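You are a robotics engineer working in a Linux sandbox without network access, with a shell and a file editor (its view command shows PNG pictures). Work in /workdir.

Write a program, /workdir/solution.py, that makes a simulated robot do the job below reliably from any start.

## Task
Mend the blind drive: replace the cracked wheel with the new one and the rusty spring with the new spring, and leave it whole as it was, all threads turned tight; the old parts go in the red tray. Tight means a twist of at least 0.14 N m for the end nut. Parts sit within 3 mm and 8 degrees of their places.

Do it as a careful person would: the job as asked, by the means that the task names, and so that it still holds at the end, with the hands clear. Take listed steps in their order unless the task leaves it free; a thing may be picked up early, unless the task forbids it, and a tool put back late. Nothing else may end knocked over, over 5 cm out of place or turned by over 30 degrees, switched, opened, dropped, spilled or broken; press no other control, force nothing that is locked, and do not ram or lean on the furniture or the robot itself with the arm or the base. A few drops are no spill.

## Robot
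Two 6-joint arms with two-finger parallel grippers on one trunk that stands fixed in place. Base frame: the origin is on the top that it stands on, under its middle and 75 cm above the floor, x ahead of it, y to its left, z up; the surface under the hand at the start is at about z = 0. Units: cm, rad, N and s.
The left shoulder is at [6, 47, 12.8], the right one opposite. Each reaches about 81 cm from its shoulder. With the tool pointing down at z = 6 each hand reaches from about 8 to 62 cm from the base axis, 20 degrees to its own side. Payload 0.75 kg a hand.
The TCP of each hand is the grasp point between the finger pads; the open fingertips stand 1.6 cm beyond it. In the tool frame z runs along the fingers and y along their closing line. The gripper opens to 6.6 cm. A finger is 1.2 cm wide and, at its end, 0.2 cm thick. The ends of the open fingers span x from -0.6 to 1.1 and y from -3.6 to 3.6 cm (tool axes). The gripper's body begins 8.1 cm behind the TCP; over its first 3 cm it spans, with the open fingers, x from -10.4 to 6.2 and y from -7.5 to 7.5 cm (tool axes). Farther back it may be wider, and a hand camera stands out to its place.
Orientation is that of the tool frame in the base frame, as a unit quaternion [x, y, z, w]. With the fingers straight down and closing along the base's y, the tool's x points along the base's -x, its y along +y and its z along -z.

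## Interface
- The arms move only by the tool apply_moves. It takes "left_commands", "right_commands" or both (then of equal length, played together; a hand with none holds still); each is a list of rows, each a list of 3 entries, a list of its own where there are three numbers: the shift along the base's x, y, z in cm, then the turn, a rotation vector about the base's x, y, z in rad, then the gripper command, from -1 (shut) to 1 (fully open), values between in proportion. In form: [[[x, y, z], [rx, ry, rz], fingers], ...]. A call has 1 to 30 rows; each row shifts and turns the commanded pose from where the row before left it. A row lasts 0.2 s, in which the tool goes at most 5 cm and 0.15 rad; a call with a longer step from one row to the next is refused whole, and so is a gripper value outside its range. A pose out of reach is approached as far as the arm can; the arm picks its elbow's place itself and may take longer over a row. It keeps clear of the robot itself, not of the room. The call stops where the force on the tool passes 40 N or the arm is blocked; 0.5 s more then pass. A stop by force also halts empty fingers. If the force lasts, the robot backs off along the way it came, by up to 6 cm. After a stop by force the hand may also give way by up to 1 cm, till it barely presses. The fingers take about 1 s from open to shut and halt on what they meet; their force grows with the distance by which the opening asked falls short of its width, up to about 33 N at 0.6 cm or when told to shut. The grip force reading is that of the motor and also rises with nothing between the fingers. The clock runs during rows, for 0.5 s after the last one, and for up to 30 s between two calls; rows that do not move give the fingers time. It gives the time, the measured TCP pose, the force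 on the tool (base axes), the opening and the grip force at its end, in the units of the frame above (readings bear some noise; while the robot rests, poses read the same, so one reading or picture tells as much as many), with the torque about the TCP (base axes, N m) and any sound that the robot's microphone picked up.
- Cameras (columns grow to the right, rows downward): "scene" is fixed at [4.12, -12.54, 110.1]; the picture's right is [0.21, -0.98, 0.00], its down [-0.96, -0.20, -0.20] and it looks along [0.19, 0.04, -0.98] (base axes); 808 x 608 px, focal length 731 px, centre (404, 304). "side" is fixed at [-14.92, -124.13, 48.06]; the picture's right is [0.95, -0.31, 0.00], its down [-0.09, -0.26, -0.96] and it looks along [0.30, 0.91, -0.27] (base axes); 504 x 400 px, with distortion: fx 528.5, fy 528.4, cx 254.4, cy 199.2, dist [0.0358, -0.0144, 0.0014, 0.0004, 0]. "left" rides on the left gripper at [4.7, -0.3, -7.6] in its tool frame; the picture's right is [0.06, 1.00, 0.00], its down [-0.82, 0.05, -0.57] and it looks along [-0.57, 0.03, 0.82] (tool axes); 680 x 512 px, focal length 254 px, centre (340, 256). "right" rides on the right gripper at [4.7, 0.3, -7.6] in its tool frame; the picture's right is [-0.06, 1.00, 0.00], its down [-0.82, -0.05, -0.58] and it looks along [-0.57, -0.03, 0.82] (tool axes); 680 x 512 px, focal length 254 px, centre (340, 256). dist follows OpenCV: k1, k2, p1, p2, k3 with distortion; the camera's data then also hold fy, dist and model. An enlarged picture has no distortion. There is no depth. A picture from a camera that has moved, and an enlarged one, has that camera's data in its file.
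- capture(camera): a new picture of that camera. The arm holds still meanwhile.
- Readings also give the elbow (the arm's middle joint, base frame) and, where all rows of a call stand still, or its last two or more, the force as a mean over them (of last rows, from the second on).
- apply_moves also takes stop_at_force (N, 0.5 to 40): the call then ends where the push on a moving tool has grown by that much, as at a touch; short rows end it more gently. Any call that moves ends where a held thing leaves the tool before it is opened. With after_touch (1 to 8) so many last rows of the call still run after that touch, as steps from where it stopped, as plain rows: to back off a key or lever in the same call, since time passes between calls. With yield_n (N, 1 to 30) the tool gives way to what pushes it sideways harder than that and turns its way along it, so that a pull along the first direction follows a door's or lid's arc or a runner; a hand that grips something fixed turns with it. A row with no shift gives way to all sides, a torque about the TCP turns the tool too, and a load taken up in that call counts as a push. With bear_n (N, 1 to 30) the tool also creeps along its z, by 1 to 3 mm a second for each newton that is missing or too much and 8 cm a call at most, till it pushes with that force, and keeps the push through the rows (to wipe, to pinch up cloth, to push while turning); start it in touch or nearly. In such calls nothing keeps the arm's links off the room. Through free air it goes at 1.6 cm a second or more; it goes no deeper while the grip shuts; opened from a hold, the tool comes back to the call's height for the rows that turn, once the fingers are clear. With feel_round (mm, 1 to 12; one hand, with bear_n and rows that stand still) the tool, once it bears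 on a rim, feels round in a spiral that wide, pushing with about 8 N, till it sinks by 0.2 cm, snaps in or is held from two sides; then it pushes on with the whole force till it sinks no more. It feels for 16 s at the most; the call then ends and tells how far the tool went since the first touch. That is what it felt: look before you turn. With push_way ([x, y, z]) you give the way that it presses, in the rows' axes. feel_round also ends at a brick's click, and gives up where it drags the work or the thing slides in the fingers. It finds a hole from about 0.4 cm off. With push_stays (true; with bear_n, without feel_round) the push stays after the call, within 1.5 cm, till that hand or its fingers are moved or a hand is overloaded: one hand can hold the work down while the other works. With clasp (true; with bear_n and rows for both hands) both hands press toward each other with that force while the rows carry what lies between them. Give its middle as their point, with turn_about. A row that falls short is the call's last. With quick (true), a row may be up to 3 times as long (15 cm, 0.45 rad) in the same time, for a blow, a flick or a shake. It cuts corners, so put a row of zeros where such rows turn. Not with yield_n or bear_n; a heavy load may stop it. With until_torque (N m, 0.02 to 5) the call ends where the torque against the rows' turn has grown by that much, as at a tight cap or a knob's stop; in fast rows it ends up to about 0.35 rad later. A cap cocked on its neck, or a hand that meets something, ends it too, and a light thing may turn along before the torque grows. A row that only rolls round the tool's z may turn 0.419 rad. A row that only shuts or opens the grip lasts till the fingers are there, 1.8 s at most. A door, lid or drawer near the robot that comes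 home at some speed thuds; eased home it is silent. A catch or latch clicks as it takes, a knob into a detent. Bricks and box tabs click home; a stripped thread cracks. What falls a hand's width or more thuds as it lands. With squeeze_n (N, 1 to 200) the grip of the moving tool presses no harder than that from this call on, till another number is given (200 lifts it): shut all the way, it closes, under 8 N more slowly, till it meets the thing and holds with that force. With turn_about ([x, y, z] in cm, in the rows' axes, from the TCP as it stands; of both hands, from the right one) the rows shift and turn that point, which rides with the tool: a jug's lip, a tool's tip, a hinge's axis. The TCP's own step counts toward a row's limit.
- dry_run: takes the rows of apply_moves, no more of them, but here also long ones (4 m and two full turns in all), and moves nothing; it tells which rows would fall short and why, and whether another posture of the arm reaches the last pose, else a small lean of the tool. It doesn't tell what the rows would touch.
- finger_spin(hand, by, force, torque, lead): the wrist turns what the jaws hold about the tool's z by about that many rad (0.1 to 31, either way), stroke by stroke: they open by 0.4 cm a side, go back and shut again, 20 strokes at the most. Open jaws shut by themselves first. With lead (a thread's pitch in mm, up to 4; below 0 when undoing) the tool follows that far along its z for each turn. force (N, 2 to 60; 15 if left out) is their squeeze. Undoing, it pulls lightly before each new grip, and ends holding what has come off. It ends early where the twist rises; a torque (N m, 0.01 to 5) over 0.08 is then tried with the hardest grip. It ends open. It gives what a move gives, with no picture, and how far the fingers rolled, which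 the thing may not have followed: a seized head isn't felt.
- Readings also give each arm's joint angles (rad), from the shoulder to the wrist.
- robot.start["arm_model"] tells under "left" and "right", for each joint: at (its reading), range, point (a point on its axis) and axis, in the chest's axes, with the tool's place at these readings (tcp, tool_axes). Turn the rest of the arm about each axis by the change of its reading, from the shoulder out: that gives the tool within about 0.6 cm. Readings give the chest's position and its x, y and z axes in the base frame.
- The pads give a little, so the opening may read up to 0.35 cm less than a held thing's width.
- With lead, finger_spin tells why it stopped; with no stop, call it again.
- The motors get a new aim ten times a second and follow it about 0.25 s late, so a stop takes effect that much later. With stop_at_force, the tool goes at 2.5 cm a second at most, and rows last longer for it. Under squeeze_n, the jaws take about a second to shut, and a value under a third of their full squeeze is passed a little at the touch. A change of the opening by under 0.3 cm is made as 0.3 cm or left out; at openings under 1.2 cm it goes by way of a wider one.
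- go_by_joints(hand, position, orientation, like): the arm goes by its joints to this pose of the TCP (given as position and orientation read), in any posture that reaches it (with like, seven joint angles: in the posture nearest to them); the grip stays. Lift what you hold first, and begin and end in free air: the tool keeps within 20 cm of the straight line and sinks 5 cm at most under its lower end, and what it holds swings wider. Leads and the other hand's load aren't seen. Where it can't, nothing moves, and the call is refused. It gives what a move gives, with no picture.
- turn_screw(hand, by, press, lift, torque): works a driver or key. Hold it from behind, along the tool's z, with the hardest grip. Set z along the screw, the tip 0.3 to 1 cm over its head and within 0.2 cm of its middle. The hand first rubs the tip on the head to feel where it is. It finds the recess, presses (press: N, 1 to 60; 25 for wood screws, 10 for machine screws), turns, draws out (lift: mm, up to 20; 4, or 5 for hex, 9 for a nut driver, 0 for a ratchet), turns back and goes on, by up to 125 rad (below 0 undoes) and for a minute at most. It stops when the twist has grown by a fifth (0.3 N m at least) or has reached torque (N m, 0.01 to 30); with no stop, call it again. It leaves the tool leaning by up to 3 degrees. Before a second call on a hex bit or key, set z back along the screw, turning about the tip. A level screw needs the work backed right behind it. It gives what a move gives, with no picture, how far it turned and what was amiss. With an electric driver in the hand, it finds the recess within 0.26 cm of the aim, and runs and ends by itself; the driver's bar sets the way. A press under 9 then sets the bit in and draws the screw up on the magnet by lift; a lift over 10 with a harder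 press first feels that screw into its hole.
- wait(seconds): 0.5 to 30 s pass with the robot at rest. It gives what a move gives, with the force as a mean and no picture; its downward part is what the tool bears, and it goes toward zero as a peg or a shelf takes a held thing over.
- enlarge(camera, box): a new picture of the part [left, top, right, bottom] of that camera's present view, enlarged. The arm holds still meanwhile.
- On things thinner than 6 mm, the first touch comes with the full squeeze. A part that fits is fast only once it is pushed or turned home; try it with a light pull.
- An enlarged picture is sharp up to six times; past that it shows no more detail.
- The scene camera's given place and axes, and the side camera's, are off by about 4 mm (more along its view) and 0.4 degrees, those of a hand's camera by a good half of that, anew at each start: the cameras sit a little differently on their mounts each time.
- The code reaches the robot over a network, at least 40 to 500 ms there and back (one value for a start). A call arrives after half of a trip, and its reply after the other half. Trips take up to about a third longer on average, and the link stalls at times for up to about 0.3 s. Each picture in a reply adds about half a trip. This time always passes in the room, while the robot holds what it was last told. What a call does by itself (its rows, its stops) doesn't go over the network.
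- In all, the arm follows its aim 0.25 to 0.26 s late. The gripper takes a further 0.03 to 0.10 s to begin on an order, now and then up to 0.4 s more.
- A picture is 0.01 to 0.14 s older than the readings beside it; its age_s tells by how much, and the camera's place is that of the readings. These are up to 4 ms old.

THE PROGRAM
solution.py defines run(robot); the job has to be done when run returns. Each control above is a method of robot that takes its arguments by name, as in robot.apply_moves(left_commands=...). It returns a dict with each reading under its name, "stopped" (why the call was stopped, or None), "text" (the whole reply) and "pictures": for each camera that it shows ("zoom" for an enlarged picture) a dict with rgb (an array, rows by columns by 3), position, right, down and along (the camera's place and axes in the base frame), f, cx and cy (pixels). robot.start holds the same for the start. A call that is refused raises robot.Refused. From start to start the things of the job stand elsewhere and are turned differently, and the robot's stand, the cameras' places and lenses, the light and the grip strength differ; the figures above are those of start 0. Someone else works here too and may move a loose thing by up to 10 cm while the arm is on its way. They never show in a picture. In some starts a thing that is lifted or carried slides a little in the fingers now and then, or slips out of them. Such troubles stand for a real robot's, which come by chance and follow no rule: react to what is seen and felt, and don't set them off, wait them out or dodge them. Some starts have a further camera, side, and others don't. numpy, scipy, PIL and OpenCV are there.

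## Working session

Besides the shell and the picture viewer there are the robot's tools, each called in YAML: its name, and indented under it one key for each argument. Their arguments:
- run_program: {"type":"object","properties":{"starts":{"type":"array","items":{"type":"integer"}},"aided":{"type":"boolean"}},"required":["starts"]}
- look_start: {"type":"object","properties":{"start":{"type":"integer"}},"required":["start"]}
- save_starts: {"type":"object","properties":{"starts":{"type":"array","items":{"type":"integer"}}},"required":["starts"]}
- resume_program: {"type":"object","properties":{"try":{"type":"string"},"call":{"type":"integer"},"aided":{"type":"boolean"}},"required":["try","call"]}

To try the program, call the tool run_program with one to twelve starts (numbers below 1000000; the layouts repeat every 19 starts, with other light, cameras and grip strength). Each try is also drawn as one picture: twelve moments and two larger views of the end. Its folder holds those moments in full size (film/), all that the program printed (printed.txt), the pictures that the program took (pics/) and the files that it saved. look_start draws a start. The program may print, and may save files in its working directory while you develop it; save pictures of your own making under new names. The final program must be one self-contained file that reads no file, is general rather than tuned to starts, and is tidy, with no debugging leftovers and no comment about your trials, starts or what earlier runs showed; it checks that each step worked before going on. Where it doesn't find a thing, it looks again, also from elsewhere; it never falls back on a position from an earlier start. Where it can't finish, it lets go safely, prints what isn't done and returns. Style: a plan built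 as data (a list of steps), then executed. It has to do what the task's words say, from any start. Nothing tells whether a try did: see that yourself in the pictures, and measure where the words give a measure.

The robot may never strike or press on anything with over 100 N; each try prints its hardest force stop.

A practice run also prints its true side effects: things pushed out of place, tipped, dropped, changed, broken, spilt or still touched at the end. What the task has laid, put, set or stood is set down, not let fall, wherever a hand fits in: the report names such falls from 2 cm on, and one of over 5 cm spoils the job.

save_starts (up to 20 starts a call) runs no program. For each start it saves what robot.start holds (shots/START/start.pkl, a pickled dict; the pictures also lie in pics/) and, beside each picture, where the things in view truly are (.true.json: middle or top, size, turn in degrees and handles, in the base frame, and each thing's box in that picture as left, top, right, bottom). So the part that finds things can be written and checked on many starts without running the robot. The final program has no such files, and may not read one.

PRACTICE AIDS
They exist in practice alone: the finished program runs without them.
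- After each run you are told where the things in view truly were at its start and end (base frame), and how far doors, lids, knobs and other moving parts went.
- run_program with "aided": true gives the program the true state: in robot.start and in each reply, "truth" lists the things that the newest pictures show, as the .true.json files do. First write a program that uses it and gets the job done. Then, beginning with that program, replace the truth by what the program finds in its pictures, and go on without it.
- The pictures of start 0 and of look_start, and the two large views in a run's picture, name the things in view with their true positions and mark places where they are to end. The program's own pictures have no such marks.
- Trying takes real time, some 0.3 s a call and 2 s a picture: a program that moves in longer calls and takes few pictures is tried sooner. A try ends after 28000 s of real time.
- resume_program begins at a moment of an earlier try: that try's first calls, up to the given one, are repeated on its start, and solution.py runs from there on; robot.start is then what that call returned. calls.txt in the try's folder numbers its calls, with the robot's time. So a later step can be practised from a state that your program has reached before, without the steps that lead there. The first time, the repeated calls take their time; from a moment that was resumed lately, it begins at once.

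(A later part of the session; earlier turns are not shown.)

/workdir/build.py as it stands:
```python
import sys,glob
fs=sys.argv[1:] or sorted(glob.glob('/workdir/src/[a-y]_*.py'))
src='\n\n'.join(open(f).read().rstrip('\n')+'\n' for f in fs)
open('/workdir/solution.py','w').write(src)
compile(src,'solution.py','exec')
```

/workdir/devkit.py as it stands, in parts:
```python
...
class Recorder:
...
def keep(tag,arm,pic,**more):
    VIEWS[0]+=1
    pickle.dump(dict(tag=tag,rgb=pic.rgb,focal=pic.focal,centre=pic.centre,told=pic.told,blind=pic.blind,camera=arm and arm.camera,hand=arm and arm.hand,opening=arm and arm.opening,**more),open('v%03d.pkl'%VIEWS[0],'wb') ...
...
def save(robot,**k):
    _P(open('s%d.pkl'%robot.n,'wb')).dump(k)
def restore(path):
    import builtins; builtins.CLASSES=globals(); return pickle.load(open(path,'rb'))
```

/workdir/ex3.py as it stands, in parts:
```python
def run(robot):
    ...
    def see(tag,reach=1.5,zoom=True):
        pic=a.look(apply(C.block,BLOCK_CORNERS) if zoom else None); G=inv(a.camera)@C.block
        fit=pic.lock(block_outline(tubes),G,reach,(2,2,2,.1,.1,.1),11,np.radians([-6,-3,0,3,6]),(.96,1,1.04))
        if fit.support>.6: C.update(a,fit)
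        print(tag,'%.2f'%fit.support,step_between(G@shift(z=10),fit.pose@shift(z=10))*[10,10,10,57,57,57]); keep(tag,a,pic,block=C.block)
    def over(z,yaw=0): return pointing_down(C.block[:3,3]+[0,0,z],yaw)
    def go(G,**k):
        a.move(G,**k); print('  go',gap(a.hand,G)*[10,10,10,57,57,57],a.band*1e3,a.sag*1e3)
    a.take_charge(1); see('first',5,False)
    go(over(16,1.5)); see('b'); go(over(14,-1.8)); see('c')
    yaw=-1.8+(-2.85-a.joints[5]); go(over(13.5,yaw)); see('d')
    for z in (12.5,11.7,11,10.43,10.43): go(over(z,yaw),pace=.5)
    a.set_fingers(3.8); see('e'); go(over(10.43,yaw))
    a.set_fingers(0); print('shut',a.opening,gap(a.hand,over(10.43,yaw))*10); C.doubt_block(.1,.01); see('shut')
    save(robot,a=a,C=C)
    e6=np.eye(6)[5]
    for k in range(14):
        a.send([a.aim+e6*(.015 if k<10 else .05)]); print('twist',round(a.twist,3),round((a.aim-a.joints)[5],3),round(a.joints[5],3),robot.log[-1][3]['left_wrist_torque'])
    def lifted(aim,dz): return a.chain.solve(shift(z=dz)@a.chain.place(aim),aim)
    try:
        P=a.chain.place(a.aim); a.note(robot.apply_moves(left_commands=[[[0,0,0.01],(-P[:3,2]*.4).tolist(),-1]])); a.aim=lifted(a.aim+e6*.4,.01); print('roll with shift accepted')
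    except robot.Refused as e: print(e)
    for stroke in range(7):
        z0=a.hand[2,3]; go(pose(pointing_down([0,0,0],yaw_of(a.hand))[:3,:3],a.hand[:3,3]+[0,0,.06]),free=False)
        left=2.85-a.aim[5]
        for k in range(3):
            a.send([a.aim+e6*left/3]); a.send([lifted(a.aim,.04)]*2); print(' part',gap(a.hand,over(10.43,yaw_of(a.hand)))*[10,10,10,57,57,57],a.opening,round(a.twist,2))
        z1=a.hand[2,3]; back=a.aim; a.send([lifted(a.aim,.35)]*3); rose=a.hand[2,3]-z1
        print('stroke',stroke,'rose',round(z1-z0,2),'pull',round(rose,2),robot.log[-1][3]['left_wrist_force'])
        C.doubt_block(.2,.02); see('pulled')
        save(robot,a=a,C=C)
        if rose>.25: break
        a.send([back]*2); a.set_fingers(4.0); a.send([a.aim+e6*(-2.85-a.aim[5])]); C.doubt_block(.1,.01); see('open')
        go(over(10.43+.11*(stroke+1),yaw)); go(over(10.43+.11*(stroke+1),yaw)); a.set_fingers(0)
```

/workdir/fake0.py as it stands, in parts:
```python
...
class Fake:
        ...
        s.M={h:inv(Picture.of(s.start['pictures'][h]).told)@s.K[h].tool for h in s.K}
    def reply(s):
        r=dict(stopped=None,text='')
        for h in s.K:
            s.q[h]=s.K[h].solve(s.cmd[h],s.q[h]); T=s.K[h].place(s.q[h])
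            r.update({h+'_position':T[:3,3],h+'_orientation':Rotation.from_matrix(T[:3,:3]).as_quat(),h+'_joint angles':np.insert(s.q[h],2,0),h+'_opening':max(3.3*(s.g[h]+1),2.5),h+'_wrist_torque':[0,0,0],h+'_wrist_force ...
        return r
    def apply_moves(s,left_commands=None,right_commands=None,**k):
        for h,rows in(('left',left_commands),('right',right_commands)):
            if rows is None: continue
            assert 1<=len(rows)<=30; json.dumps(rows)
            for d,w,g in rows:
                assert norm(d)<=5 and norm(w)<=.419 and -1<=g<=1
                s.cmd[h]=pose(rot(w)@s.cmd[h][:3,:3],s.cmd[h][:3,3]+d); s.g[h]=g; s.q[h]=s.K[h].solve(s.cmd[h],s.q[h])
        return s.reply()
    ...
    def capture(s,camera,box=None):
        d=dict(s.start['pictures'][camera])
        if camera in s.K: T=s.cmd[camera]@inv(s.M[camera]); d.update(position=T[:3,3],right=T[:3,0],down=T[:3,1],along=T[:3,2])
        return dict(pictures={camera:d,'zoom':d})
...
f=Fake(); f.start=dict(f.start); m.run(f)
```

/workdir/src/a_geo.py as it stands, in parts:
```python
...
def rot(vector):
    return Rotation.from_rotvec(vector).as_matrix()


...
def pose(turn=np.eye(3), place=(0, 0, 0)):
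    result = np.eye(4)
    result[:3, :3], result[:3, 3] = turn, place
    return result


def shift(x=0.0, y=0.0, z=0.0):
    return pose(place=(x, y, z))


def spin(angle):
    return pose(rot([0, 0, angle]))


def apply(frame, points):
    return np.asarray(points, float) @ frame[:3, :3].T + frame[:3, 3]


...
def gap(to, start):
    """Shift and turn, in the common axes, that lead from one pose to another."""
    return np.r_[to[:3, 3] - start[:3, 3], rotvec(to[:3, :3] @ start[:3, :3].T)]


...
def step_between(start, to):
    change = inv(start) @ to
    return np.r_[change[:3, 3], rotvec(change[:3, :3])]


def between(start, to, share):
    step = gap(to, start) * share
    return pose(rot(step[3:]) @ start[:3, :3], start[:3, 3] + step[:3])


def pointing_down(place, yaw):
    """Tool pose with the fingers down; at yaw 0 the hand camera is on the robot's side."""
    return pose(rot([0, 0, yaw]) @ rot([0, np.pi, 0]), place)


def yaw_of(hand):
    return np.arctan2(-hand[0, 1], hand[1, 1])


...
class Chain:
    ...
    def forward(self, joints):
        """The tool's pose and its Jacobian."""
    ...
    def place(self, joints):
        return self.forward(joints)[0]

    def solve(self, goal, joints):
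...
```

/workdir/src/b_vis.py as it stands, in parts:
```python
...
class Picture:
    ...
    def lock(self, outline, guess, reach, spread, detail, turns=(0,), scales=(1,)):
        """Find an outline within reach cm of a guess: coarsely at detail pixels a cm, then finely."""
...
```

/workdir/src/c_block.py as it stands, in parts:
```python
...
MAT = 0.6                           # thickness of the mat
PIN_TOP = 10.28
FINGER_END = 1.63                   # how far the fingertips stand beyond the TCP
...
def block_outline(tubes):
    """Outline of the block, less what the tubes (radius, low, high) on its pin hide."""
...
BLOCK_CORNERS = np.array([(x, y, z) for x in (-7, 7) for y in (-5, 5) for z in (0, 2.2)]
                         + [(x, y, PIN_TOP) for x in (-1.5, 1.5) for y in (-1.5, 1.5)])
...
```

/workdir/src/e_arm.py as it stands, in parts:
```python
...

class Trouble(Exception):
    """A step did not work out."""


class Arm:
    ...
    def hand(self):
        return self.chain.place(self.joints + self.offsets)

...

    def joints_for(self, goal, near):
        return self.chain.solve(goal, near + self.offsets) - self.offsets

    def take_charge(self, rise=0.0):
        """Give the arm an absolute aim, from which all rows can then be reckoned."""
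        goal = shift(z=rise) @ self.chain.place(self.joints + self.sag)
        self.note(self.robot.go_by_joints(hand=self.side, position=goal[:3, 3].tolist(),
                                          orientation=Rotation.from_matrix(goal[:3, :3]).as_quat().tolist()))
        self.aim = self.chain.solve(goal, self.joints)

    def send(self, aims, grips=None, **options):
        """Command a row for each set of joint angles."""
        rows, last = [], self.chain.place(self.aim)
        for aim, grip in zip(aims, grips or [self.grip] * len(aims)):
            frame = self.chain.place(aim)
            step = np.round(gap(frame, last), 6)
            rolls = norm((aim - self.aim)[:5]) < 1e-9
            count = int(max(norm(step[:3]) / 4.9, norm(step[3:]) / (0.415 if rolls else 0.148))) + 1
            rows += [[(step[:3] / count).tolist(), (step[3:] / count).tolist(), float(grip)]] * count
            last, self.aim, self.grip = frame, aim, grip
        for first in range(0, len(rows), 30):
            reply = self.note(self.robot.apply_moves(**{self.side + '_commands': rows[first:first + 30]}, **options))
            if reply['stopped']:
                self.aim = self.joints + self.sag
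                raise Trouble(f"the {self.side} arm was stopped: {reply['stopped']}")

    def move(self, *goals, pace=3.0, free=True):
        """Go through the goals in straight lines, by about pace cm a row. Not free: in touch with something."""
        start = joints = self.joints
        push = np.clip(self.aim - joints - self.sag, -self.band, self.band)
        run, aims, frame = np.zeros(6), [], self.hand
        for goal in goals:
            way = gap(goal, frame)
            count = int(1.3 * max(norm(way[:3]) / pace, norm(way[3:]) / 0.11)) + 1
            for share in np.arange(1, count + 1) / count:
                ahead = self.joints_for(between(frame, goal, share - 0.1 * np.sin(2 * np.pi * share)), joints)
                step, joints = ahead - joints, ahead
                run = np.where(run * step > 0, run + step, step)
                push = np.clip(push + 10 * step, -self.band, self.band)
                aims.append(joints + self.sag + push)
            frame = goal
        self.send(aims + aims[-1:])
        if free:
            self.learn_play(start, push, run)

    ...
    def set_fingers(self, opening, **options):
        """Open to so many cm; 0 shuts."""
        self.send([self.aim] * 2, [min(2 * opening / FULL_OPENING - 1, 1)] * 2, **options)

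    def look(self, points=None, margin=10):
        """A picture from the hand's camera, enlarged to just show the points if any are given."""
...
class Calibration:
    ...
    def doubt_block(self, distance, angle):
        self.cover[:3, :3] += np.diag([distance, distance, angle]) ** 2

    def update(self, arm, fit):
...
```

resume_program:
  try: "004_start0"
  call: 7

```text
start 0: the program crashed; ended at 53 s after 39 calls; force stops 0; side effects: none; picture: runs/008_start0/film.png
truly, at the start (base frame, cm): blind bracket block middle [37.3, 15.5, 5.8], turned -89.0 degrees; chain guard middle [37.3, 15.5, 3.9], turned -89.0 degrees; new wheel middle [13.9, 19.0, 1.8], turned -159.0 degrees; new spring middle [26.2, -0.7, 1.5], turned 13.0 degrees; tube adapter middle [37.3, 15.5, 6.5], turned -89.0 degrees; brass collar middle [37.3, 15.5, 8.8], turned -89.0 degrees; end nut middle [37.3, 15.5, 10.0], turned -89.0 degrees; cracked wheel middle [37.3, 15.5, 4.7], turned -89.0 degrees; red tray top [19.6, -28.3, 1.0], turned -93.0 degrees; square bowl middle [48.3, 55.8, 17.1], turned -68.0 degrees; square bowl middle [54.0, -44.1, 2.2], turned -82.0 degrees; wire rack middle [52.0, 63.8, 8.6], turned -80.0 degrees; square bowl middle [45.4, 68.5, 17.2], turned -86.0 degrees; red tray middle [19.6, -28.3, 1.7], turned -93.0 degrees; square bowl middle [54.8, 69.9, 17.1], turned -71.0 degrees
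truly, at the end (base frame, cm): blind bracket block middle [37.3, 15.5, 5.8], turned -89.0 degrees; chain guard middle [37.3, 15.5, 3.9], turned -89.0 degrees; new wheel middle [13.9, 19.0, 1.8], turned -159.0 degrees; new spring middle [26.2, -0.7, 1.5], turned 13.0 degrees; tube adapter middle [37.3, 15.5, 6.5], turned -89.0 degrees; brass collar middle [37.3, 15.5, 8.8], turned -89.0 degrees; end nut middle [37.3, 15.5, 10.0], turned -89.0 degrees; cracked wheel middle [37.3, 15.5, 4.7], turned -89.0 degrees; red tray top [19.6, -28.3, 1.0], turned -93.0 degrees; square bowl middle [54.0, -44.1, 2.2], turned -82.0 degrees; blind drive leaflet middle [57.4, -1.2, 13.3], turned -89.0 degrees; green work board middle [28.3, -0.7, 0.3], turned -93.0 degrees; red tray middle [19.6, -28.3, 1.7], turned -93.0 degrees; square bowl middle [48.3, 55.8, 17.1], turned -68.0 degrees
.4      5.38  -482.25  -163.6  12453.05]
  go [  14.52   30.82   51.57   -7.01  -12.19 -134.8 ] [ 0.5 30.   0.5 30.   0.5 30. ] [  584.61   369.13   -21.87  -625.65  -181.75 15019.93]
  go [  14.19   32.28   54.07   -7.33  -14.25 -133.6 ] [ 0.5 30.   0.5 30.   0.5 30. ] [  748.47   520.6    -71.51  -783.58  -176.47 17587.44]
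e 0.90 [ 0.    0.    0.15 -0.03  0.02 -0.09]
  go [  14.83   32.07   58.26   -8.24  -18.49 -131.2 ] [ 0.5 30.   0.5 30.   0.5 30. ] [  933.1    700.88  -155.47  -968.57  -125.2  20158.92]
shut 0.0 [ 14.67  31.94  58.11  -1.48  -3.28 -22.99]
shut 0.90 [ 0.19 -0.19 -0.26 -0.05  0.   -0.06]
twist 0.021 20.204 3.061 [0.09, 0.0, -0.02]
twist -0.0 20.22 3.06 [0.07, 0.03, -0.01]
twist -0.009 20.235 3.061 [0.06, 0.03, 0.0]
twist -0.042 20.25 3.06 [0.06, 0.09, 0.01]
twist -0.042 20.265 3.06 [0.04, 0.04, 0.03]
twist -0.009 20.281 3.059 [0.07, 0.03, 0.0]
twist -0.046 20.294 3.061 [0.04, 0.05, 0.03]
twist 0.005 20.309 3.062 [0.06, 0.06, -0.03]
twist -0.03 20.326 3.059 [0.02, 0.01, 0.03]
twist -0.03 20.341 3.059 [0.08, 0.04, 0.02]
twist 0.018 20.393 3.057 [0.05, -0.01, -0.01]
twist 0.045 20.442 3.058 [0.06, -0.01, -0.04]
twist 0.062 20.492 3.058 [0.08, -0.02, -0.05]
twist 0.086 20.543 3.058 [0.03, 0.01, -0.1]
row 1 steps farther than a row can; nothing moved
  go [  3.54 -27.75  23.38 -16.98 -15.39 -13.63] [ 0.5 30.   0.5 30.   0.5 30. ] [  933.1    700.88  -155.47  -968.57  -125.2  20158.92]
Traceback (most recent call last):
  File "solution.py", line 600, in run
    a.send([a.aim+e6*left/3]); a.send([lifted(a.aim,.04)]*2); print(' part',gap(a.hand,over(10.43,yaw_of(a.hand)))*[10,10,10,57,57,57],a.opening,round(a.twist,2))
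    ~~~~~~^^^^^^^^^^^^^^^^^^^
  File "solution.py", line 438, in send
    reply = self.note(self.robot.apply_moves(**{self.side + '_commands': rows[first:first + 30]}, **options))
                      ~~~~~~~~~~~~~~~~~~~~~~^^^^^^^^^^^^^^^^^^^^^^^^^^^^^^^^^^^^^^^^^^^^^^^^^^^^^^^^^^^^^^^^
  File "solution.py", line 550, in call
    r=getattr(s.robot,name)(**k); s.n+=1
Refused: row 1 steps farther than a row can; nothing moved
```

```bash
cd /workdir && cut -c1-150 runs/008_start0/printed.txt | sed 's/  */ /g' | head -90; ls runs/008_start0
```

```text
first 0.92 [14.01 -7.66 2.93 -0.93 -5.51 0.36]
 go [ 0.35 0.38 -0.97 0.04 0.09 -0.2 ] [ 6.46 10.78 7.9 2.11 1.96 5.96] [ 0.29 -18.4 -8.55 0.44 -1.64 1.16]
b 0.92 [ 0.03 0.47 -0.43 0.58 -0.35 -0.05]
 go [ 1.14 4.38 11.48 -2.42 -0.39 -123.26] [ 0.5 25.61 10.86 0.5 3.97 30. ] [ 28.73 -11.6 11.56 -33.85 -34.43 2167.66]
c 0.89 [-0.53 -0.51 -0.29 0.21 0.2 -0.03]
 go [ 5.93 11.4 14.8 -4.54 -3.04 -142.74] [ 0.5 25.36 10.51 0.5 3.59 30. ] [ 88.21 11.05 10.72 -104.92 -55.05 4744.91]
d 0.88 [ 0.21 -0.49 0.01 0.11 0.07 -0.05]
 go [ 8.8 18.43 25.69 -5.89 -4.71 -140.43] [ 0.5 30. 0.5 0.5 0.5 30. ] [ 177.22 52.16 16.24 -204.41 -95.05 7317.92]
 go [ 11.74 23.99 35.88 -6.32 -6.69 -138.41] [ 0.5 30. 0.5 0.5 0.5 30. ] [ 289.84 123.95 27.2 -324.51 -140.67 9885.52]
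 go [ 13.61 29.62 44.91 -6.88 -10.53 -135.84] [ 0.5 30. 0.5 0.5 0.5 30. ] [ 432.15 237.4 5.38 -482.25 -163.6 12453.05]
 go [ 14.52 30.82 51.57 -7.01 -12.19 -134.8 ] [ 0.5 30. 0.5 30. 0.5 30. ] [ 584.61 369.13 -21.87 -625.65 -181.75 15019.93]
 go [ 14.19 32.28 54.07 -7.33 -14.25 -133.6 ] [ 0.5 30. 0.5 30. 0.5 30. ] [ 748.47 520.6 -71.51 -783.58 -176.47 17587.44]
e 0.90 [ 0. 0. 0.15 -0.03 0.02 -0.09]
 go [ 14.83 32.07 58.26 -8.24 -18.49 -131.2 ] [ 0.5 30. 0.5 30. 0.5 30. ] [ 933.1 700.88 -155.47 -968.57 -125.2 20158.92]
shut 0.0 [ 14.67 31.94 58.11 -1.48 -3.28 -22.99]
shut 0.90 [ 0.19 -0.19 -0.26 -0.05 0. -0.06]
twist 0.021 20.204 3.061 [0.09, 0.0, -0.02]
twist -0.0 20.22 3.06 [0.07, 0.03, -0.01]
twist -0.009 20.235 3.061 [0.06, 0.03, 0.0]
twist -0.042 20.25 3.06 [0.06, 0.09, 0.01]
twist -0.042 20.265 3.06 [0.04, 0.04, 0.03]
twist -0.009 20.281 3.059 [0.07, 0.03, 0.0]
twist -0.046 20.294 3.061 [0.04, 0.05, 0.03]
twist 0.005 20.309 3.062 [0.06, 0.06, -0.03]
twist -0.03 20.326 3.059 [0.02, 0.01, 0.03]
twist -0.03 20.341 3.059 [0.08, 0.04, 0.02]
twist 0.018 20.393 3.057 [0.05, -0.01, -0.01]
twist 0.045 20.442 3.058 [0.06, -0.01, -0.04]
twist 0.062 20.492 3.058 [0.08, -0.02, -0.05]
twist 0.086 20.543 3.058 [0.03, 0.01, -0.1]
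row 1 steps farther than a row can; nothing moved
 go [ 3.54 -27.75 23.38 -16.98 -15.39 -13.63] [ 0.5 30. 0.5 30. 0.5 30. ] [ 933.1 700.88 -155.47 -968.57 -125.2 20158.92]
Traceback (most recent call last):
 File "solution.py", line 600, in run
 a.send([a.aim+e6*left/3]); a.send([lifted(a.aim,.04)]*2); print(' part',gap(a.hand,over(10.43,yaw_of(a.hand)))*[10,10,10,57,57,57],a.opening,round
 ~~~~~~^^^^^^^^^^^^^^^^^^^
 File "solution.py", line 438, in send
 reply = self.note(self.robot.apply_moves(**{self.side + '_commands': rows[first:first + 30]}, **options))
 ~~~~~~~~~~~~~~~~~~~~~~^^^^^^^^^^^^^^^^^^^^^^^^^^^^^^^^^^^^^^^^^^^^^^^^^^^^^^^^^^^^^^^^
 File "solution.py", line 550, in call
 r=getattr(s.robot,name)(**k); s.n+=1
Refused: row 1 steps farther than a row can; nothing moved
calls.txt
film
film.png
log.pkl
pics
printed.txt
s29.pkl
solution.py
v001.pkl
v002.pkl
v003.pkl
v004.pkl
v005.pkl
v006.pkl
```

```bash
cd /workdir && python3 - <<'E'
s=open('src/e_arm.py').read()
a=s.index("    def joints_for("); b=s.index("    def take_charge")
s=s[:a]+'''    def joints_for(self, goal, near):
        """Read joint angles that truly give the goal, the wrist's roll kept within its range."""
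        change = goal[:3, :3].T @ self.chain.place(near + self.offsets)[:3, :3]
        unroll = np.arctan2(change[1, 0] - change[0, 1], change[0, 0] + change[1, 1])
        joints = self.chain.solve(goal @ spin(unroll), near + self.offsets) - self.offsets
        joints[5] = np.clip((joints[5] + unroll + np.pi) % (2 * np.pi) - np.pi, -ROLL_LIMIT, ROLL_LIMIT)
        return joints

'''+s[b:]
a=s.index("        run, aims, frame = "); b=s.index("        self.send(aims + aims[-1:])")
s=s[:a]+'''        run, aims = np.zeros(6), []
        for goal in goals:
            first, last = joints, self.joints_for(goal, joints)
            ends = [self.chain.place(np.r_[(end + self.offsets)[:5], 0]) for end in (first, last)]
            way = gap(*ends)
            count = int(1.3 * max(norm(way[:3]) / pace, norm(way[3:]) / 0.11, abs(last - first)[5] / 0.11)) + 1
            for share in np.arange(1, count + 1) / count:
                share -= 0.05 * np.sin(2 * np.pi * share)
                ahead = self.chain.solve(between(*ends, share), np.r_[(joints + self.offsets)[:5], 0]) - self.offsets
                ahead[5] = first[5] + (last - first)[5] * share
                step, joints = ahead - joints, ahead
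                run = np.where(run * step > 0, run + step, step)
                push = np.clip(push + 10 * step, -self.band, self.band)
                aims.append(joints + self.sag + push)
'''+s[b:]
s=s.replace("class Trouble(","ROLL_LIMIT = 2.95\n\n\nclass Trouble(")
open('src/e_arm.py','w').write(s)
s=open('fake0.py').read()
s=s.replace("s.q[h]=s.K[h].solve(s.cmd[h],s.q[h]); T=s.K[h].place(s.q[h])","s.step(h); T=s.K[h].place(s.q[h])").replace("s.g[h]=g; s.q[h]=s.K[h].solve(s.cmd[h],s.q[h])","s.g[h]=g; s.step(h)")
s=s.replace("    def reply(s):","""    def step(s,h):
        K=s.K[h]; a=K.solve(s.cmd[h],s.q[h]); assert (a>K.range[:,0]).all() and (a<K.range[:,1]).all(),a
        a=K.solve(s.cmd[h]@pose(rot(np.random.randn(3)*.002)),a)-np.array([0,-18,-8,0,-2,0])*1e-3; b=np.array([6.5,11,8,2,2,6])*1e-3
        s.q[h]=np.clip(s.q[h],a-b,a+b)
    def reply(s):""").replace("T=s.cmd[camera]@inv","T=s.K[camera].place(s.q[camera])@inv").replace("assert norm(d)<=5 and norm(w)<=.419","assert norm(d)<=5 and (norm(w)<=.15 or k.get('quick') or norm(w)<=.419 and norm(np.cross(w,s.cmd[h][:3,2]))<.002)")
open('fake0.py','w').write(s)
s=open('ex3.py').read()
s=s.replace("go(over(16,1.5)); see('b'); go(over(14,-1.8)); see('c')","go(over(16,.5)); see('b'); go(over(14,-1.8)); see('c')")
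s=s.replace("        left=2.85-a.aim[5]\n","        left=2.85-a.aim[5]; print('left',left)\n").replace("a.send([a.aim+e6*left/3]);","roll(left/3);").replace("a.send([a.aim+e6*(-2.85-a.aim[5])]);","roll(-2.85-a.aim[5]);")
s=s.replace("    try:\n        P=","""    def roll(by):
        keep_aim=a.aim
        try: a.send([a.aim+e6*by])
        except robot.Refused as e: print(e); a.aim=keep_aim; a.send([a.aim+e6*by],quick=True)
    try:
        P=""")
open('ex3.py','w').write(s)
E
python3 build.py src/[a-e]_*.py devkit.py ex3.py; python3 fake0.py 2>&1 | sed 's/  */ /g'| cut -c1-200 | grep -v twist | head -30
```

```text
first 0.59 [31.99 3.14 8.3 2.95 1.44 3.05]
 go [ 0.41 -0.11 -0.22 0.1 -0.27 -0.09] [ 5.85 10.46 7.99 1.68 1.89 5.26] [ -0.09 -17.52 -7.87 1.31 -0.4 0.29]
b 0.06 [ 0.44 4.97 -5.97 0.96 -2.29 6.93]
 go [-0.48 -0.18 -1.58 -0.12 0.25 -0.04] [ 6.08 10.4 7.13 1.35 1.82 5.19] [ -0.19 -18.98 -9.4 0.47 0.57 0.47]
c 0.07 [ 0.86 -10.64 -5.57 3.2 0.15 3.3 ]
 go [-0.54 1.22 -0.9 0.37 0.19 -0.16] [ 5.98 10.37 6.49 1.06 1.94 4.61] [ -0.28 -19.11 -10.79 0.96 -0.52 1.09]
d 0.06 [-10.61 -4.06 -9.57 0.04 -0.22 1.35]
 go [ 0.28 -0.88 1.59 -0.16 -0.12 -0.02] [ 5.96 10.47 6.78 0.99 1.93 4.52] [ -0.26 -18.12 -8.9 0.83 -0.63 1.02]
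 go [-0.06 -0.46 0.81 -0.03 -0.01 -0.03] [ 5.96 10.52 6.87 1.01 1.96 4.52] [ -0.25 -17.56 -7.95 0.79 -1.02 1.03]
 go [ 0.12 0.01 -0.26 0.04 0.01 0.01] [ 5.96 10.48 6.88 1.01 1.95 4.52] [ -0.25 -18. -7.85 0.79 -0.96 1.03]
 go [-0.36 -0.14 -0.53 -0.09 0.13 0.05] [ 5.92 10.43 6.83 0.78 1.93 4.54] [ -0.17 -18.44 -8.31 0.17 -0.76 1.14]
 go [-0.05 0.58 0.05 0.14 0.08 0. ] [ 5.9 10.43 7.12 0.71 1.42 4.54] [ -0.19 -18.52 -8.54 0.35 -1.6 1.12]
e 0.07 [ 0.78 -4.7 -11.09 1.72 1.11 4.65]
 go [ 0.11 -0.16 0.08 -0.06 0.03 0.05] [ 5.9 10.43 7.22 0.71 1.35 4.54] [ -0.19 -18.55 -8.31 0.35 -1.52 1.12]
shut 2.5 [ 0.1 -0.1 -1.12 -0.02 -0.01 0.03]
shut 0.06 [ 6.56 5.47 -10.91 -3.18 3.25 6.35]
roll with shift accepted
 go [ 0.06 -0.02 0.3 0.03 -0.07 0.18] [ 5.9 10.43 7.22 0.71 1.35 4.54] [ -0.19 -18.55 -8.31 0.35 -1.52 1.12]
left 4.943288319573482
 part [-1.86 0.57 -0.21 0. 0.04 -0. ] 2.5 0.0
 part [-1.3 0.54 0.31 -0.01 -0.2 0. ] 2.5 0.0
 part [-2.01 0.52 0.31 0.04 0.03 -0. ] 2.5 0.0
stroke 0 rose 0.14 pull 0.12 [0, 0, 0]
pulled 0.07 [ 6.83 0.67 -14.16 -1.22 1.05 -3.49]
Traceback (most recent call last):
 File "/workdir/fake0.py", line 37, in <module>
 f=Fake(); f.start=dict(f.start); m.run(f)
 ~~~~~^^^
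 File "/workdir/solution.py", line 621, in run
 a.send([back]*2); a.set_fingers(4.0); roll(-2.85-a.aim[5]); C.doubt_block(.1,.01); see('open')
```

```bash
cd /workdir && python3 fake0.py 2>&1 | tail -4 | cut -c1-200
```

```text
 part [ 0.88 -0.97  2.04  0.09 -0.08 -0.  ] 2.5 0.0
 part [ 0.6  -0.99  2.63  0.18  0.06  0.  ] 2.5 0.0
stroke 0 rose 0.14 pull 0.26 [0, 0, 0]
pulled 0.06 [ 5.87  1.96 -7.41 -0.23  0.49 -4.17]
```

```bash
cd /workdir && for i in 1 2 3 4; do python3 fake0.py 2>&1 | tail -4 | cut -c1-200 | grep -A3 -i -E "assert|error"; done
```

```text
    K=s.K[h]; a=K.solve(s.cmd[h],s.q[h]); assert (a>K.range[:,0]).all() and (a<K.range[:,1]).all(),a
                                                 ^^^^^^^^^^^^^^^^^^^^^^^^^^^^^^^^^^^^^^^^^^^^^^^^^
AssertionError: [0.77 0.27 1.53 0.07 1.27 3.14]
    K=s.K[h]; a=K.solve(s.cmd[h],s.q[h]); assert (a>K.range[:,0]).all() and (a<K.range[:,1]).all(),a
                                                 ^^^^^^^^^^^^^^^^^^^^^^^^^^^^^^^^^^^^^^^^^^^^^^^^^
AssertionError: [0.77 0.27 1.53 0.08 1.27 3.14]
    K=s.K[h]; a=K.solve(s.cmd[h],s.q[h]); assert (a>K.range[:,0]).all() and (a<K.range[:,1]).all(),a
                                                 ^^^^^^^^^^^^^^^^^^^^^^^^^^^^^^^^^^^^^^^^^^^^^^^^^
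AssertionError: [ 0.78  0.31  1.51 -0.    1.3   3.14]
```

```bash
cd /workdir && python3 - <<'E'
s=open('src/e_arm.py').read()
a=s.index("        rows, last = [], self.chain.place(self.aim)"); b=s.index("        for first in range(0, len(rows), 30):")
s=s[:a]+'''        rows, last = [], self.chain.place(self.aim)
        for aim, grip in zip(aims, grips or [self.grip] * len(aims)):
            way = self.chain.forward(aim)[1] @ (aim - self.aim)
            only_rolls = norm((aim - self.aim)[:5]) < 1e-9
            count = int(max(norm(way[:3]) / 4.5, norm(way[3:]) / (0.41 if only_rolls else 0.145))) + 1
            for joints in np.linspace(self.aim, aim, count + 1)[1:]:
                frame = self.chain.place(joints)
                step, last = np.round(gap(frame, last), 6).tolist(), frame
                rows.append([step[:3], step[3:], float(grip)])
            self.aim, self.grip = aim, grip
'''+s[b:]
open('src/e_arm.py','w').write(s)
E
python3 build.py src/[a-e]_*.py devkit.py ex3.py; for i in 1 2 3 4; do python3 fake0.py 2>&1 | tail -1 | cut -c1-200; done
```

```text
pulled 0.07 [  1.95   2.39 -12.63  -0.6   -1.34  -3.71]
pulled 0.07 [  1.06   3.14 -14.22  -0.64  -1.45  -3.58]
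  go [-0.09  0.37 -0.07  0.08  0.04  0.19] [ 5.63 10.14  6.72  0.76  0.76  3.21] [ -0.01 -17.63  -8.25   0.82  -1.37  -0.25]
pulled 0.07 [  3.2    1.7  -13.1   -0.75  -1.49  -3.85]
```

resume_program:
  try: "004_start0"
  call: 7

```text
start 0: the program ran to its end; ended at 193 s after 145 calls; force stops 0; side effects: bd nut is still touched; picture: runs/009_start0/film.png
truly, at the start (base frame, cm): blind bracket block middle [37.3, 15.5, 5.8], turned -89.0 degrees; chain guard middle [37.3, 15.5, 3.9], turned -89.0 degrees; new wheel middle [13.9, 19.0, 1.8], turned -159.0 degrees; new spring middle [26.2, -0.7, 1.5], turned 13.0 degrees; tube adapter middle [37.3, 15.5, 6.5], turned -89.0 degrees; brass collar middle [37.3, 15.5, 8.8], turned -89.0 degrees; end nut middle [37.3, 15.5, 10.0], turned -89.0 degrees; cracked wheel middle [37.3, 15.5, 4.7], turned -89.0 degrees; red tray top [19.6, -28.3, 1.0], turned -93.0 degrees; square bowl middle [48.3, 55.8, 17.1], turned -68.0 degrees; square bowl middle [54.0, -44.1, 2.2], turned -82.0 degrees; wire rack middle [52.0, 63.8, 8.6], turned -80.0 degrees; square bowl middle [45.4, 68.5, 17.2], turned -86.0 degrees; red tray middle [19.6, -28.3, 1.7], turned -93.0 degrees; square bowl middle [54.8, 69.9, 17.1], turned -71.0 degrees
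truly, at the end (base frame, cm): blind bracket block middle [37.0, 15.8, 5.8], turned -89.0 degrees; chain guard middle [37.0, 15.8, 3.9], turned -89.0 degrees; new wheel middle [13.8, 19.0, 1.8], turned -159.0 degrees; new spring middle [26.1, -0.7, 1.5], turned 13.0 degrees; tube adapter middle [37.0, 15.8, 6.5], turned -89.0 degrees; brass collar middle [37.0, 15.8, 8.8], turned -89.0 degrees; end nut middle [37.0, 15.8, 10.7], turned 28.0 degrees; cracked wheel middle [37.0, 15.8, 4.7], turned -89.0 degrees; red tray top [19.6, -28.3, 1.0], turned -93.0 degrees; green work board middle [28.2, -0.7, 0.3], turned -93.0 degrees; square bowl middle [54.0, -44.1, 2.2], turned -82.0 degrees; blind drive leaflet middle [57.4, -1.2, 13.3], turned -89.0 degrees; red tray middle [19.6, -28.3, 1.7], turned -93.0 degrees; square bowl middle [48.3, 55.8, 17.1], turned -68.0 degrees
 0.04
stroke 3 rose 0.14 pull 0.02 [-0.8, 0.4, -5.8]
pulled 0.92 [-0.87 -0.37  0.17  0.   -0.02  0.09]
open 0.87 [ 0.01 -0.24 -0.13  0.05  0.   -0.07]
  go [ 0.63 -1.25  2.64 -0.14 -0.27 -0.18] [ 5.27 10.42  7.19  1.72  1.72  3.44] [ -1.15 -16.63  -5.05   1.58  -2.29   0.24]
  go [-1.33 -0.26 -1.95 -0.1  -0.04 -0.13] [ 5.71 10.11  5.96  1.32  1.22  3.42] [ -2.17 -17.45  -7.29   1.17   1.04   0.33]
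  go [-0.06 -0.1  -0.37  0.07  0.14  0.23] [ 5.71 10.11  5.96  1.32  1.22  3.42] [ -2.17 -17.45  -7.29   1.17   1.04   0.33]
left 5.68705935376124
 part [-0.67 -2.01  2.61 -0.36 -0.64 -0.  ] 2.76 0.08
 part [ 1.68  0.99  3.29 -0.08 -0.9   0.  ] 2.76 0.07
 part [-1.86  2.78  3.45  0.55  0.02  0.  ] 2.76 0.06
stroke 4 rose 0.12 pull 0.01 [0.7, 0.6, -10.1]
pulled 0.90 [-1.49 -1.41  0.22 -0.02 -0.03  0.04]
open 0.87 [ 0.28 -0.1   0.18 -0.    0.03 -0.03]
  go [-1.78  0.6  -1.82  0.37  0.32 -0.06] [ 5.71 10.02  7.03  1.3   0.86  3.55] [ -2.18 -18.42  -9.49   1.25  -0.04   0.07]
  go [ 0.06  0.59 -0.21  0.1   0.17  0.08] [ 5.57 10.02  7.21  1.24  1.19  3.65] [ -1.64 -18.47  -9.58   1.07  -0.65  -0.01]
  go [-0.09 -0.01 -0.6  -0.07 -0.03  0.11] [ 5.57 10.02  7.21  1.24  1.19  3.65] [ -1.64 -18.47  -9.58   1.07  -0.65  -0.01]
left 5.69015618705288
 part [ 0.5  -0.55  5.75 -0.14 -0.31 -0.  ] 2.76 0.1
 part [ 1.18  0.07  6.18  0.01 -0.18  0.  ] 2.76 0.08
 part [0.4  0.19 6.61 0.16 0.01 0.  ] 2.76 0.05
stroke 5 rose 0.13 pull 0.01 [0.9, 0.4, -8.1]
pulled 0.88 [-0.53 -0.44  0.06 -0.04  0.07  0.06]
open 0.84 [ 0.41  0.12 -0.19  0.03  0.02 -0.07]
  go [ 1.94 -1.34  2.22 -0.17 -0.39  0.26] [5.59 9.98 7.21 1.21 1.2  3.95] [ -1.77 -18.8   -9.48   1.36  -0.76  -2.42]
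  go [ 1.22 -0.94  0.82 -0.14 -0.27 -0.  ] [ 5.61 10.02  8.17  1.34  0.96  3.93] [ -1.81 -18.7   -7.18   1.66   0.32  -2.44]
  go [-0.01  0.2  -0.7  -0.03 -0.28 -0.22] [ 5.61 10.02  8.17  1.34  0.96  3.93] [ -1.81 -18.7   -7.18   1.66   0.32  -2.44]
left 5.702576340959545
 part [ 0.9   0.71  7.62  0.15  0.25 -0.  ] 2.76 0.11
 part [ 0.67 -0.29  7.95 -0.04  0.37  0.  ] 2.76 0.06
 part [ 1.66 -0.71  8.3  -0.15  0.18  0.  ] 2.76 0.06
stroke 6 rose 0.09 pull 0.14 [-3.3, 3.3, -1.7]
pulled 0.83 [-0.27  0.23 -0.2  -0.04  0.06  0.08]
open 0.88 [ 0.08 -0.29 -0.08  0.01  0.02 -0.06]
  go [-0.19 -0.15 -1.87  0.3   0.17  0.22] [ 5.54 10.01  8.2   1.45  1.02  4.18] [ -2.15 -19.03  -6.97   1.67   0.04  -4.9 ]
  go [-1.15  0.63 -1.27 -0.09  0.06 -0.05] [ 5.54 10.14  7.8   1.36  0.91  4.16] [ -2.09 -19.15  -9.47   1.37   1.4   -4.79]
```

```bash
cd /workdir && cut -c1-150 runs/009_start0/printed.txt | sed 's/  */ /g' | head -100; ls runs/009_start0
```

```text
first 0.92 [14.01 -7.66 2.93 -0.93 -5.51 0.36]
 go [-0.02 0.07 -1.26 -0.01 -0.12 -0.1 ] [ 6.08 10.69 7.65 2.11 1.78 5.33] [ -0.05 -17.97 -9.94 0.43 0.13 0.36]
b 0.99 [ 0.45 0.46 -0.25 0.11 -0.27 -0.1 ]
 go [-0.27 1.15 -1.95 0.18 0.1 -0.1 ] [6.06 9.65 7.34 2.09 1.75 5.07] [ -0.04 -18.48 -13.31 0.37 0.47 0.7 ]
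c 0.91 [ 0.08 -1.18 -0.32 0.11 0.78 -0.11]
 go [ 0.95 -2.18 1. -0.15 -0.18 -0.5 ] [5.27 9.1 7.38 1.95 1.7 3.91] [ -1.1 -20.12 -12.93 0.62 0.8 2.19]
d 0.89 [-0.21 -0.16 -0.4 0.23 -0.05 0.06]
 go [ 0.97 -1.41 2.4 -0.26 -0.44 -0.18] [5.2 9.34 7.72 1.75 1.56 4.33] [ -1.22 -18.74 -9.2 1.08 1.75 2.51]
 go [ 0.6 -0.34 0.31 -0.23 -0.2 0.29] [4.95 9.34 7.74 1.5 1.41 3.83] [ -0.82 -18.55 -8.58 0.82 2.97 1.7 ]
 go [-0.12 1.05 0.45 0.26 -0.08 0.01] [4.89 9.46 7.66 1.17 1.56 3.7 ] [ -0.99 -17.43 -9.51 1.62 1.91 1.65]
 go [ 0.01 -0.06 0.55 0.3 0.16 -0.04] [4.94 9.47 7.81 1.32 1.75 3.63] [ -1.07 -17.56 -5.72 1.97 -4.25 1.63]
 go [ 0.44 -0.09 -0.82 0.02 0. 0.04] [ 4.94 10.33 7.87 1.32 1.66 3.64] [ -1.07 -18.73 -5.39 1.99 -3.72 1.61]
e 0.85 [ 0.13 -0.25 0.18 0.14 -0.04 -0.01]
 go [ 0.1 -0.76 -1.32 -0.3 0.13 0.3 ] [5.05 9.75 8.16 2.02 3.25 2.89] [ -1.06 -19.99 -5.68 0.13 -1.72 0.77]
shut 2.76 [ 0.54 -0.26 -1.26 -0.02 -0.01 0.05]
shut 0.86 [ 0.11 -0.29 -0.45 0.12 0. -0. ]
twist 0.235 0.016 -2.84 [-0.23, 0.05, -0.24]
twist 0.279 0.016 -2.826 [-0.19, 0.01, -0.28]
twist 0.238 0.015 -2.809 [-0.19, 0.02, -0.24]
twist 0.309 0.01 -2.789 [-0.18, 0.01, -0.31]
twist 0.297 0.014 -2.779 [-0.18, 0.03, -0.3]
twist 0.311 0.016 -2.765 [-0.19, -0.02, -0.31]
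twist 0.325 0.023 -2.757 [-0.03, 0.05, -0.33]
twist 0.272 0.023 -2.742 [0.0, 0.08, -0.28]
twist 0.278 0.017 -2.722 [-0.05, 0.01, -0.28]
twist 0.255 0.019 -2.708 [0.04, 0.05, -0.26]
twist 0.238 0.018 -2.657 [-0.05, 0.01, -0.24]
twist 0.191 0.013 -2.602 [0.06, 0.1, -0.2]
twist 0.297 0.014 -2.553 [0.03, 0.02, -0.3]
twist 0.276 0.017 -2.506 [0.08, 0.04, -0.28]
roll with shift accepted
 go [ 0.04 0.21 -0.45 0.02 0.02 0.45] [5.05 9.75 8.16 2.02 3.25 2.89] [ -1.06 -19.99 -5.68 0.13 -1.72 0.77]
left 4.955040421451425
 part [ 0.61 0.11 -0.55 0.11 0.18 -0. ] 2.67 0.08
 part [ 0.51 -0.59 -0.09 0.04 0.13 0. ] 2.67 0.07
 part [ 1.27 -0.6 0.07 -0.08 0.16 -0. ] 2.67 0.08
stroke 0 rose 0.12 pull 0.01 [-1.0, 0.0, -8.4]
pulled 0.92 [-0.28 0.28 -0.09 -0.02 -0.04 0.14]
open 0.85 [ 0.17 -0.38 -0.06 0.03 -0.03 -0.01]
 go [ 2.4 -0.33 -0.22 0.09 -0.22 0.24] [5.39 9.32 7.36 1.76 3.9 2.72] [ 0.2 -21.83 -3.42 1.03 -0.61 0.27]
 go [ 0.09 0.39 -0.32 0.06 0.14 0.23] [5.5 9.48 7.31 1.82 3.88 3.09] [ 0.69 -22.25 -3.4 0.75 -0.75 -0.24]
 go [-0.3 -0. -1. 0.14 0. -0.12] [5.5 9.48 7.31 1.82 3.88 3.09] [ 0.69 -22.25 -3.4 0.75 -0.75 -0.24]
left 5.694931864218737
 part [ 0.57 -1.58 0.91 -0.61 -0.52 -0. ] 2.7 0.07
 part [ 1.85 0.21 1.36 -0.45 -0.8 0. ] 2.7 0.1
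 part [-0.06 1.26 1.79 -0.26 -0.14 -0. ] 2.7 0.06
stroke 1 rose 0.12 pull 0.01 [4.6, -3.8, -7.4]
pulled 0.92 [-0.51 -0.41 -0.09 0.03 -0.06 0.04]
open 0.89 [-0.17 -0.29 -0.18 0.06 -0.03 -0.12]
 go [-1.82 1.45 0.92 0.15 0.01 -0.35] [ 5.37 10.24 7.89 1.72 3.32 3.59] [ 0.17 -19.01 -7.13 1.24 -3.22 0.61]
 go [ 0.72 -0.68 -0.18 -0.16 -0.28 0.22] [5.29 9.96 7.43 1.63 2.06 3.29] [ 0.2 -19.54 -6.64 1.33 -1.87 -0.12]
 go [-0.06 -0.2 -0.47 -0.13 -0.17 0. ] [5.29 9.96 7.43 1.63 2.06 3.29] [ 0.2 -19.54 -6.64 1.33 -1.87 -0.12]
left 5.685743129969099
 part [ 1.05 -0.15 2.41 0.1 -0.12 0. ] 2.7 0.05
 part [ 0.66 -0.44 2.73 0.19 0.02 -0. ] 2.7 0.06
 part [ 1.05 -0.74 3.09 0.13 0.01 0. ] 2.7 0.09
stroke 2 rose 0.12 pull 0.01 [-2.4, 2.1, -4.7]
pulled 0.91 [-0.16 0.36 0.03 -0.02 -0.03 0.11]
open 0.88 [ 0.28 -0.24 0.02 0.03 0.02 -0.06]
 go [-0.99 0.08 -2.23 0.21 0.24 -0.23] [5.29 9.97 7.44 1.65 2.09 3.29] [ 0.22 -19.51 -6.68 1.26 -1.77 -0.1 ]
 go [-0.86 0.07 0.53 0.01 -0.07 -0.22] [5.56 9.49 7.33 1.74 1.62 3.46] [ -0.57 -18.27 -7.79 1.49 -2.29 0.35]
 go [-0.03 0.1 -0.53 0.02 -0.07 -0.01] [5.56 9.49 7.33 1.74 1.62 3.46] [ -0.57 -18.27 -7.79 1.49 -2.29 0.35]
left 5.700448515441552
 part [ 0.57 -1.26 4.39 -0.49 -0.27 -0. ] 2.73 0.07
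 part [ 1.62 0.45 5.02 -0.35 -0.21 0. ] 2.73 0.13
 part [-0.11 1.4 5.34 0.1 0.17 -0. ] 2.73 0.04
stroke 3 rose 0.14 pull 0.02 [-0.8, 0.4, -5.8]
pulled 0.92 [-0.87 -0.37 0.17 0. -0.02 0.09]
open 0.87 [ 0.01 -0.24 -0.13 0.05 0. -0.07]
 go [ 0.63 -1.25 2.64 -0.14 -0.27 -0.18] [ 5.27 10.42 7.19 1.72 1.72 3.44] [ -1.15 -16.63 -5.05 1.58 -2.29 0.24]
 go [-1.33 -0.26 -1.95 -0.1 -0.04 -0.13] [ 5.71 10.11 5.96 1.32 1.22 3.42] [ -2.17 -17.45 -7.29 1.17 1.04 0.33]
 go [-0.06 -0.1 -0.37 0.07 0.14 0.23] [ 5.71 10.11 5.96 1.32 1.22 3.42] [ -2.17 -17.45 -7.29 1.17 1.04 0.33]
left 5.68705935376124
 part [-0.67 -2.01 2.61 -0.36 -0.64 -0. ] 2.76 0.08
 part [ 1.68 0.99 3.29 -0.08 -0.9 0. ] 2.76 0.07
 part [-1.86 2.78 3.45 0.55 0.02 0. ] 2.76 0.06
stroke 4 rose 0.12 pull 0.01 [0.7, 0.6, -10.1]
pulled 0.90 [-1.49 -1.41 0.22 -0.02 -0.03 0.04]
open 0.87 [ 0.28 -0.1 0.18 -0. 0.03 -0.03]
 go [-1.78 0.6 -1.82 0.37 0.32 -0.06] [ 5.71 10.02 7.03 1.3 0.86 3.55] [ -2.18 -18.42 -9.49 1.25 -0.04 0.07]
 go [ 0.06 0.59 -0.21 0.1 0.17 0.08] [ 5.57 10.02 7.21 1.24 1.19 3.65] [ -1.64 -18.47 -9.58 1.07 -0.65 -0.01]
 go [-0.09 -0.01 -0.6 -0.07 -0.03 0.11] [ 5.57 10.02 7.21 1.24 1.19 3.65] [ -1.64 -18.47 -9.58 1.07 -0.65 -0.01]
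left 5.69015618705288
 part [ 0.5 -0.55 5.75 -0.14 -0.31 -0. ] 2.76 0.1
 part [ 1.18 0.07 6.18 0.01 -0.18 0. ] 2.76 0.08
 part [0.4 0.19 6.61 0.16 0.01 0. ] 2.76 0.05
stroke 5 rose 0.13 pull 0.01 [0.9, 0.4, -8.1]
pulled 0.88 [-0.53 -0.44 0.06 -0.04 0.07 0.06]
open 0.84 [ 0.41 0.12 -0.19 0.03 0.02 -0.07]
 go [ 1.94 -1.34 2.22 -0.17 -0.39 0.26] [5.59 9.98 7.21 1.21 1.2 3.95] [ -1.77 -18.8 -9.48 1.36 -0.76 -2.42]
 go [ 1.22 -0.94 0.82 -0.14 -0.27 -0. ] [ 5.61 10.02 8.17 1.34 0.96 3.93] [ -1.81 -18.7 -7.18 1.66 0.32 -2.44]
 go [-0.01 0.2 -0.7 -0.03 -0.28 -0.22] [ 5.61 10.02 8.17 1.34 0.96 3.93] [ -1.81 -18.7 -7.18 1.66 0.32 -2.44]
left 5.702576340959545
 part [ 0.9 0.71 7.62 0.15 0.25 -0. ] 2.76 0.11
 part [ 0.67 -0.29 7.95 -0.04 0.37 0. ] 2.76 0.06
 part [ 1.66 -0.71 8.3 -0.15 0.18 0. ] 2.76 0.06
stroke 6 rose 0.09 pull 0.14 [-3.3, 3.3, -1.7]
pulled 0.83 [-0.27 0.23 -0.2 -0.04 0.06 0.08]
open 0.88 [ 0.08 -0.29 -0.08 0.01 0.02 -0.06]
 go [-0.19 -0.15 -1.87 0.3 0.17 0.22] [ 5.54 10.01 8.2 1.45 1.02 4.18] [ -2.15 -19.03 -6.97 1.67 0.04 -4.9 ]
calls.txt
film
film.png
log.pkl
pics
printed.txt
s113.pkl
s129.pkl
s145.pkl
s25.pkl
s49.pkl
s65.pkl
s81.pkl
s97.pkl
solution.py
v001.pkl
v002.pkl
v003.pkl
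v004.pkl
v005.pkl
v006.pkl
v007.pkl
v008.pkl
v009.pkl
v010.pkl
v011.pkl
v012.pkl
v013.pkl
v014.pkl
v015.pkl
v016.pkl
v017.pkl
v018.pkl
v019.pkl
v020.pkl
```

```bash
cd /workdir && cat > ex4.py <<'E'
def run(robot):
    robot=Recorder(robot,152)
    S=restore('/workdir/runs/009_start0/s145.pkl'); a,C=S['a'],S['C']; a.robot=robot
    a.send([a.aim]*2,[-1,-1])
    tubes=[(1.85,4,7.7),(1.5,7.7,8.7)]
    def see(tag,reach=1.5):
        pic=a.look(apply(C.block,BLOCK_CORNERS)); G=inv(a.camera)@C.block
        fit=pic.lock(block_outline(tubes),G,reach,(2,2,2,.1,.1,.1),11,np.radians([-3,0,3]),(.97,1,1.03))
        if fit.support>.55: C.update(a,fit)
        print(tag,'%.2f'%fit.support,step_between(G@shift(z=10),fit.pose@shift(z=10))*[10,10,10,57,57,57]); keep(tag,a,pic,block=C.block)
    def close(tag,T,r,h):
        pic=a.look(apply(T,[(x,y,z) for x in(-r,r) for y in(-r,r) for z in(0,h)]),6); keep(tag,a,pic,block=C.block,part=T)
    def over(z,yaw=0): return pointing_down(C.block[:3,3]+[0,0,z],yaw)
    def go(*G,**k):
        a.move(*G,**k); print('  go',gap(a.hand,G[-1])*[10,10,10,57,57,57])
    parts=[('nut',9.4,1.4,1.45,.1,(23,27)),('collar',7.7,.9,1.3,.2,(23,18)),('adapter',4.2,3.5,1.8,2.0,(22,9)),('spring',5.4,1.8,.9,.5,(32,1)),('wheel',2.8,2.6,2.4,1.35,(33,28))]
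    for name,z0,h,r,tip,spot in parts:
        zt=z0+tip+FINGER_END; yaw=yaw_of(a.hand)
        if name!='nut':
            go(over(17),over(14)); C.doubt_block(.2,.01); see(name+' above')
            go(over(zt+2.2),pace=1.5); close(name+' on pin',C.block@shift(z=z0),r,h)
            a.set_fingers(2*(1.3 if name=='wheel' else r)+1.2); go(over(zt+1),pace=.6); go(over(zt+.3),pace=.6); go(over(zt),pace=.6); a.set_fingers(0,squeeze_n=20); yaw=0
        print(name,'opening',a.opening); held=inv(a.hand)@C.block@shift(z=z0)
        save(robot,a=a,C=C)
        z=zt
        while z<zt+PIN_TOP-z0+.5:
            z+=1.0 if z<zt+1.5 else 2.0; go(over(z,yaw),pace=.8,free=False)
        tubes={'nut':tubes,'collar':tubes[:1],'adapter':[(1.3,3.8,5.4),(.9,5.4,7.2)],'spring':[(1.3,3.8,5.4)],'wheel':[]}[name]
        go(over(z+1,0)); C.doubt_block(.2,.01); see(name+' lifted'); close(name+' held',a.hand@held,r,h)
        zs=MAT+tip+FINGER_END
        go(pointing_down([*spot,a.hand[2,3]],0),pointing_down([*spot,zs+2],0)); go(pointing_down([*spot,zs+.6],0),pace=.7)
        for dz in(.1,-.2,-.5): go(pointing_down([*spot,zs+dz],0),pace=.5,free=False)
        T=a.hand@held; print(' set at',T[:3,3]); a.set_fingers(a.opening+1.2)
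        go(pointing_down([*spot,zs+3],0),pace=1); close(name+' parked',T,r+.3,h)
        a.set_fingers(6.6); go(pointing_down([spot[0]-3,spot[1],zs+7],0)); close(name+' far',T,r+.5,h)
        go(pointing_down([*spot,17],0))
    go(over(14)); see('bare'); close('pin',C.block@shift(z=7),1,3.3)
    go(pointing_down(C.block[:3,3]+[-7,0,9],0)); close('pin side',C.block@shift(z=7),1,3.3); see('bare side')
    go(pointing_down(C.block[:3,3]+[-7,0,15],0))
    save(robot,a=a,C=C)
E
python3 build.py src/[a-e]_*.py devkit.py ex4.py; tail -2 runs/009_start0/calls.txt; wc -l runs/009_start0/calls.txt; python3 - <<'E'
s=open('/workdir/fake0.py').read()
s=s.replace("f=Fake(); f.start=dict(f.start); m.run(f)","""f=Fake(); f.start=dict(f.start)
if len(sys.argv)>1:
    S=m.restore(sys.argv[1])
    for a in S.get('arms',[S.get('a')]): f.cmd[a.side]=a.chain.place(a.aim); f.q[a.side]=a.joints
m.run(f)""")
open('/workdir/fake0.py','w').write(s)
E
python3 fake0.py /workdir/runs/009_start0/s145.pkl 2>&1 | tail -5 | cut -c1-200
```

```text
151 191.8 s apply_moves
152 193.1 s apply_moves
152 runs/009_start0/calls.txt
  go [ 0.71 -0.62  0.04 -0.2  -0.04 -0.07]
bare 0.14 [-13.87 -20.91  -7.25   6.17  -6.55  -4.69]
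  go [-0.81  0.69 -0.03  0.07  0.11 -0.2 ]
bare side 0.17 [-9.92 -6.97 -3.56  3.15 -0.32  3.3 ]
  go [-0.09  0.03 -0.58  0.19  0.14 -0.14]
```

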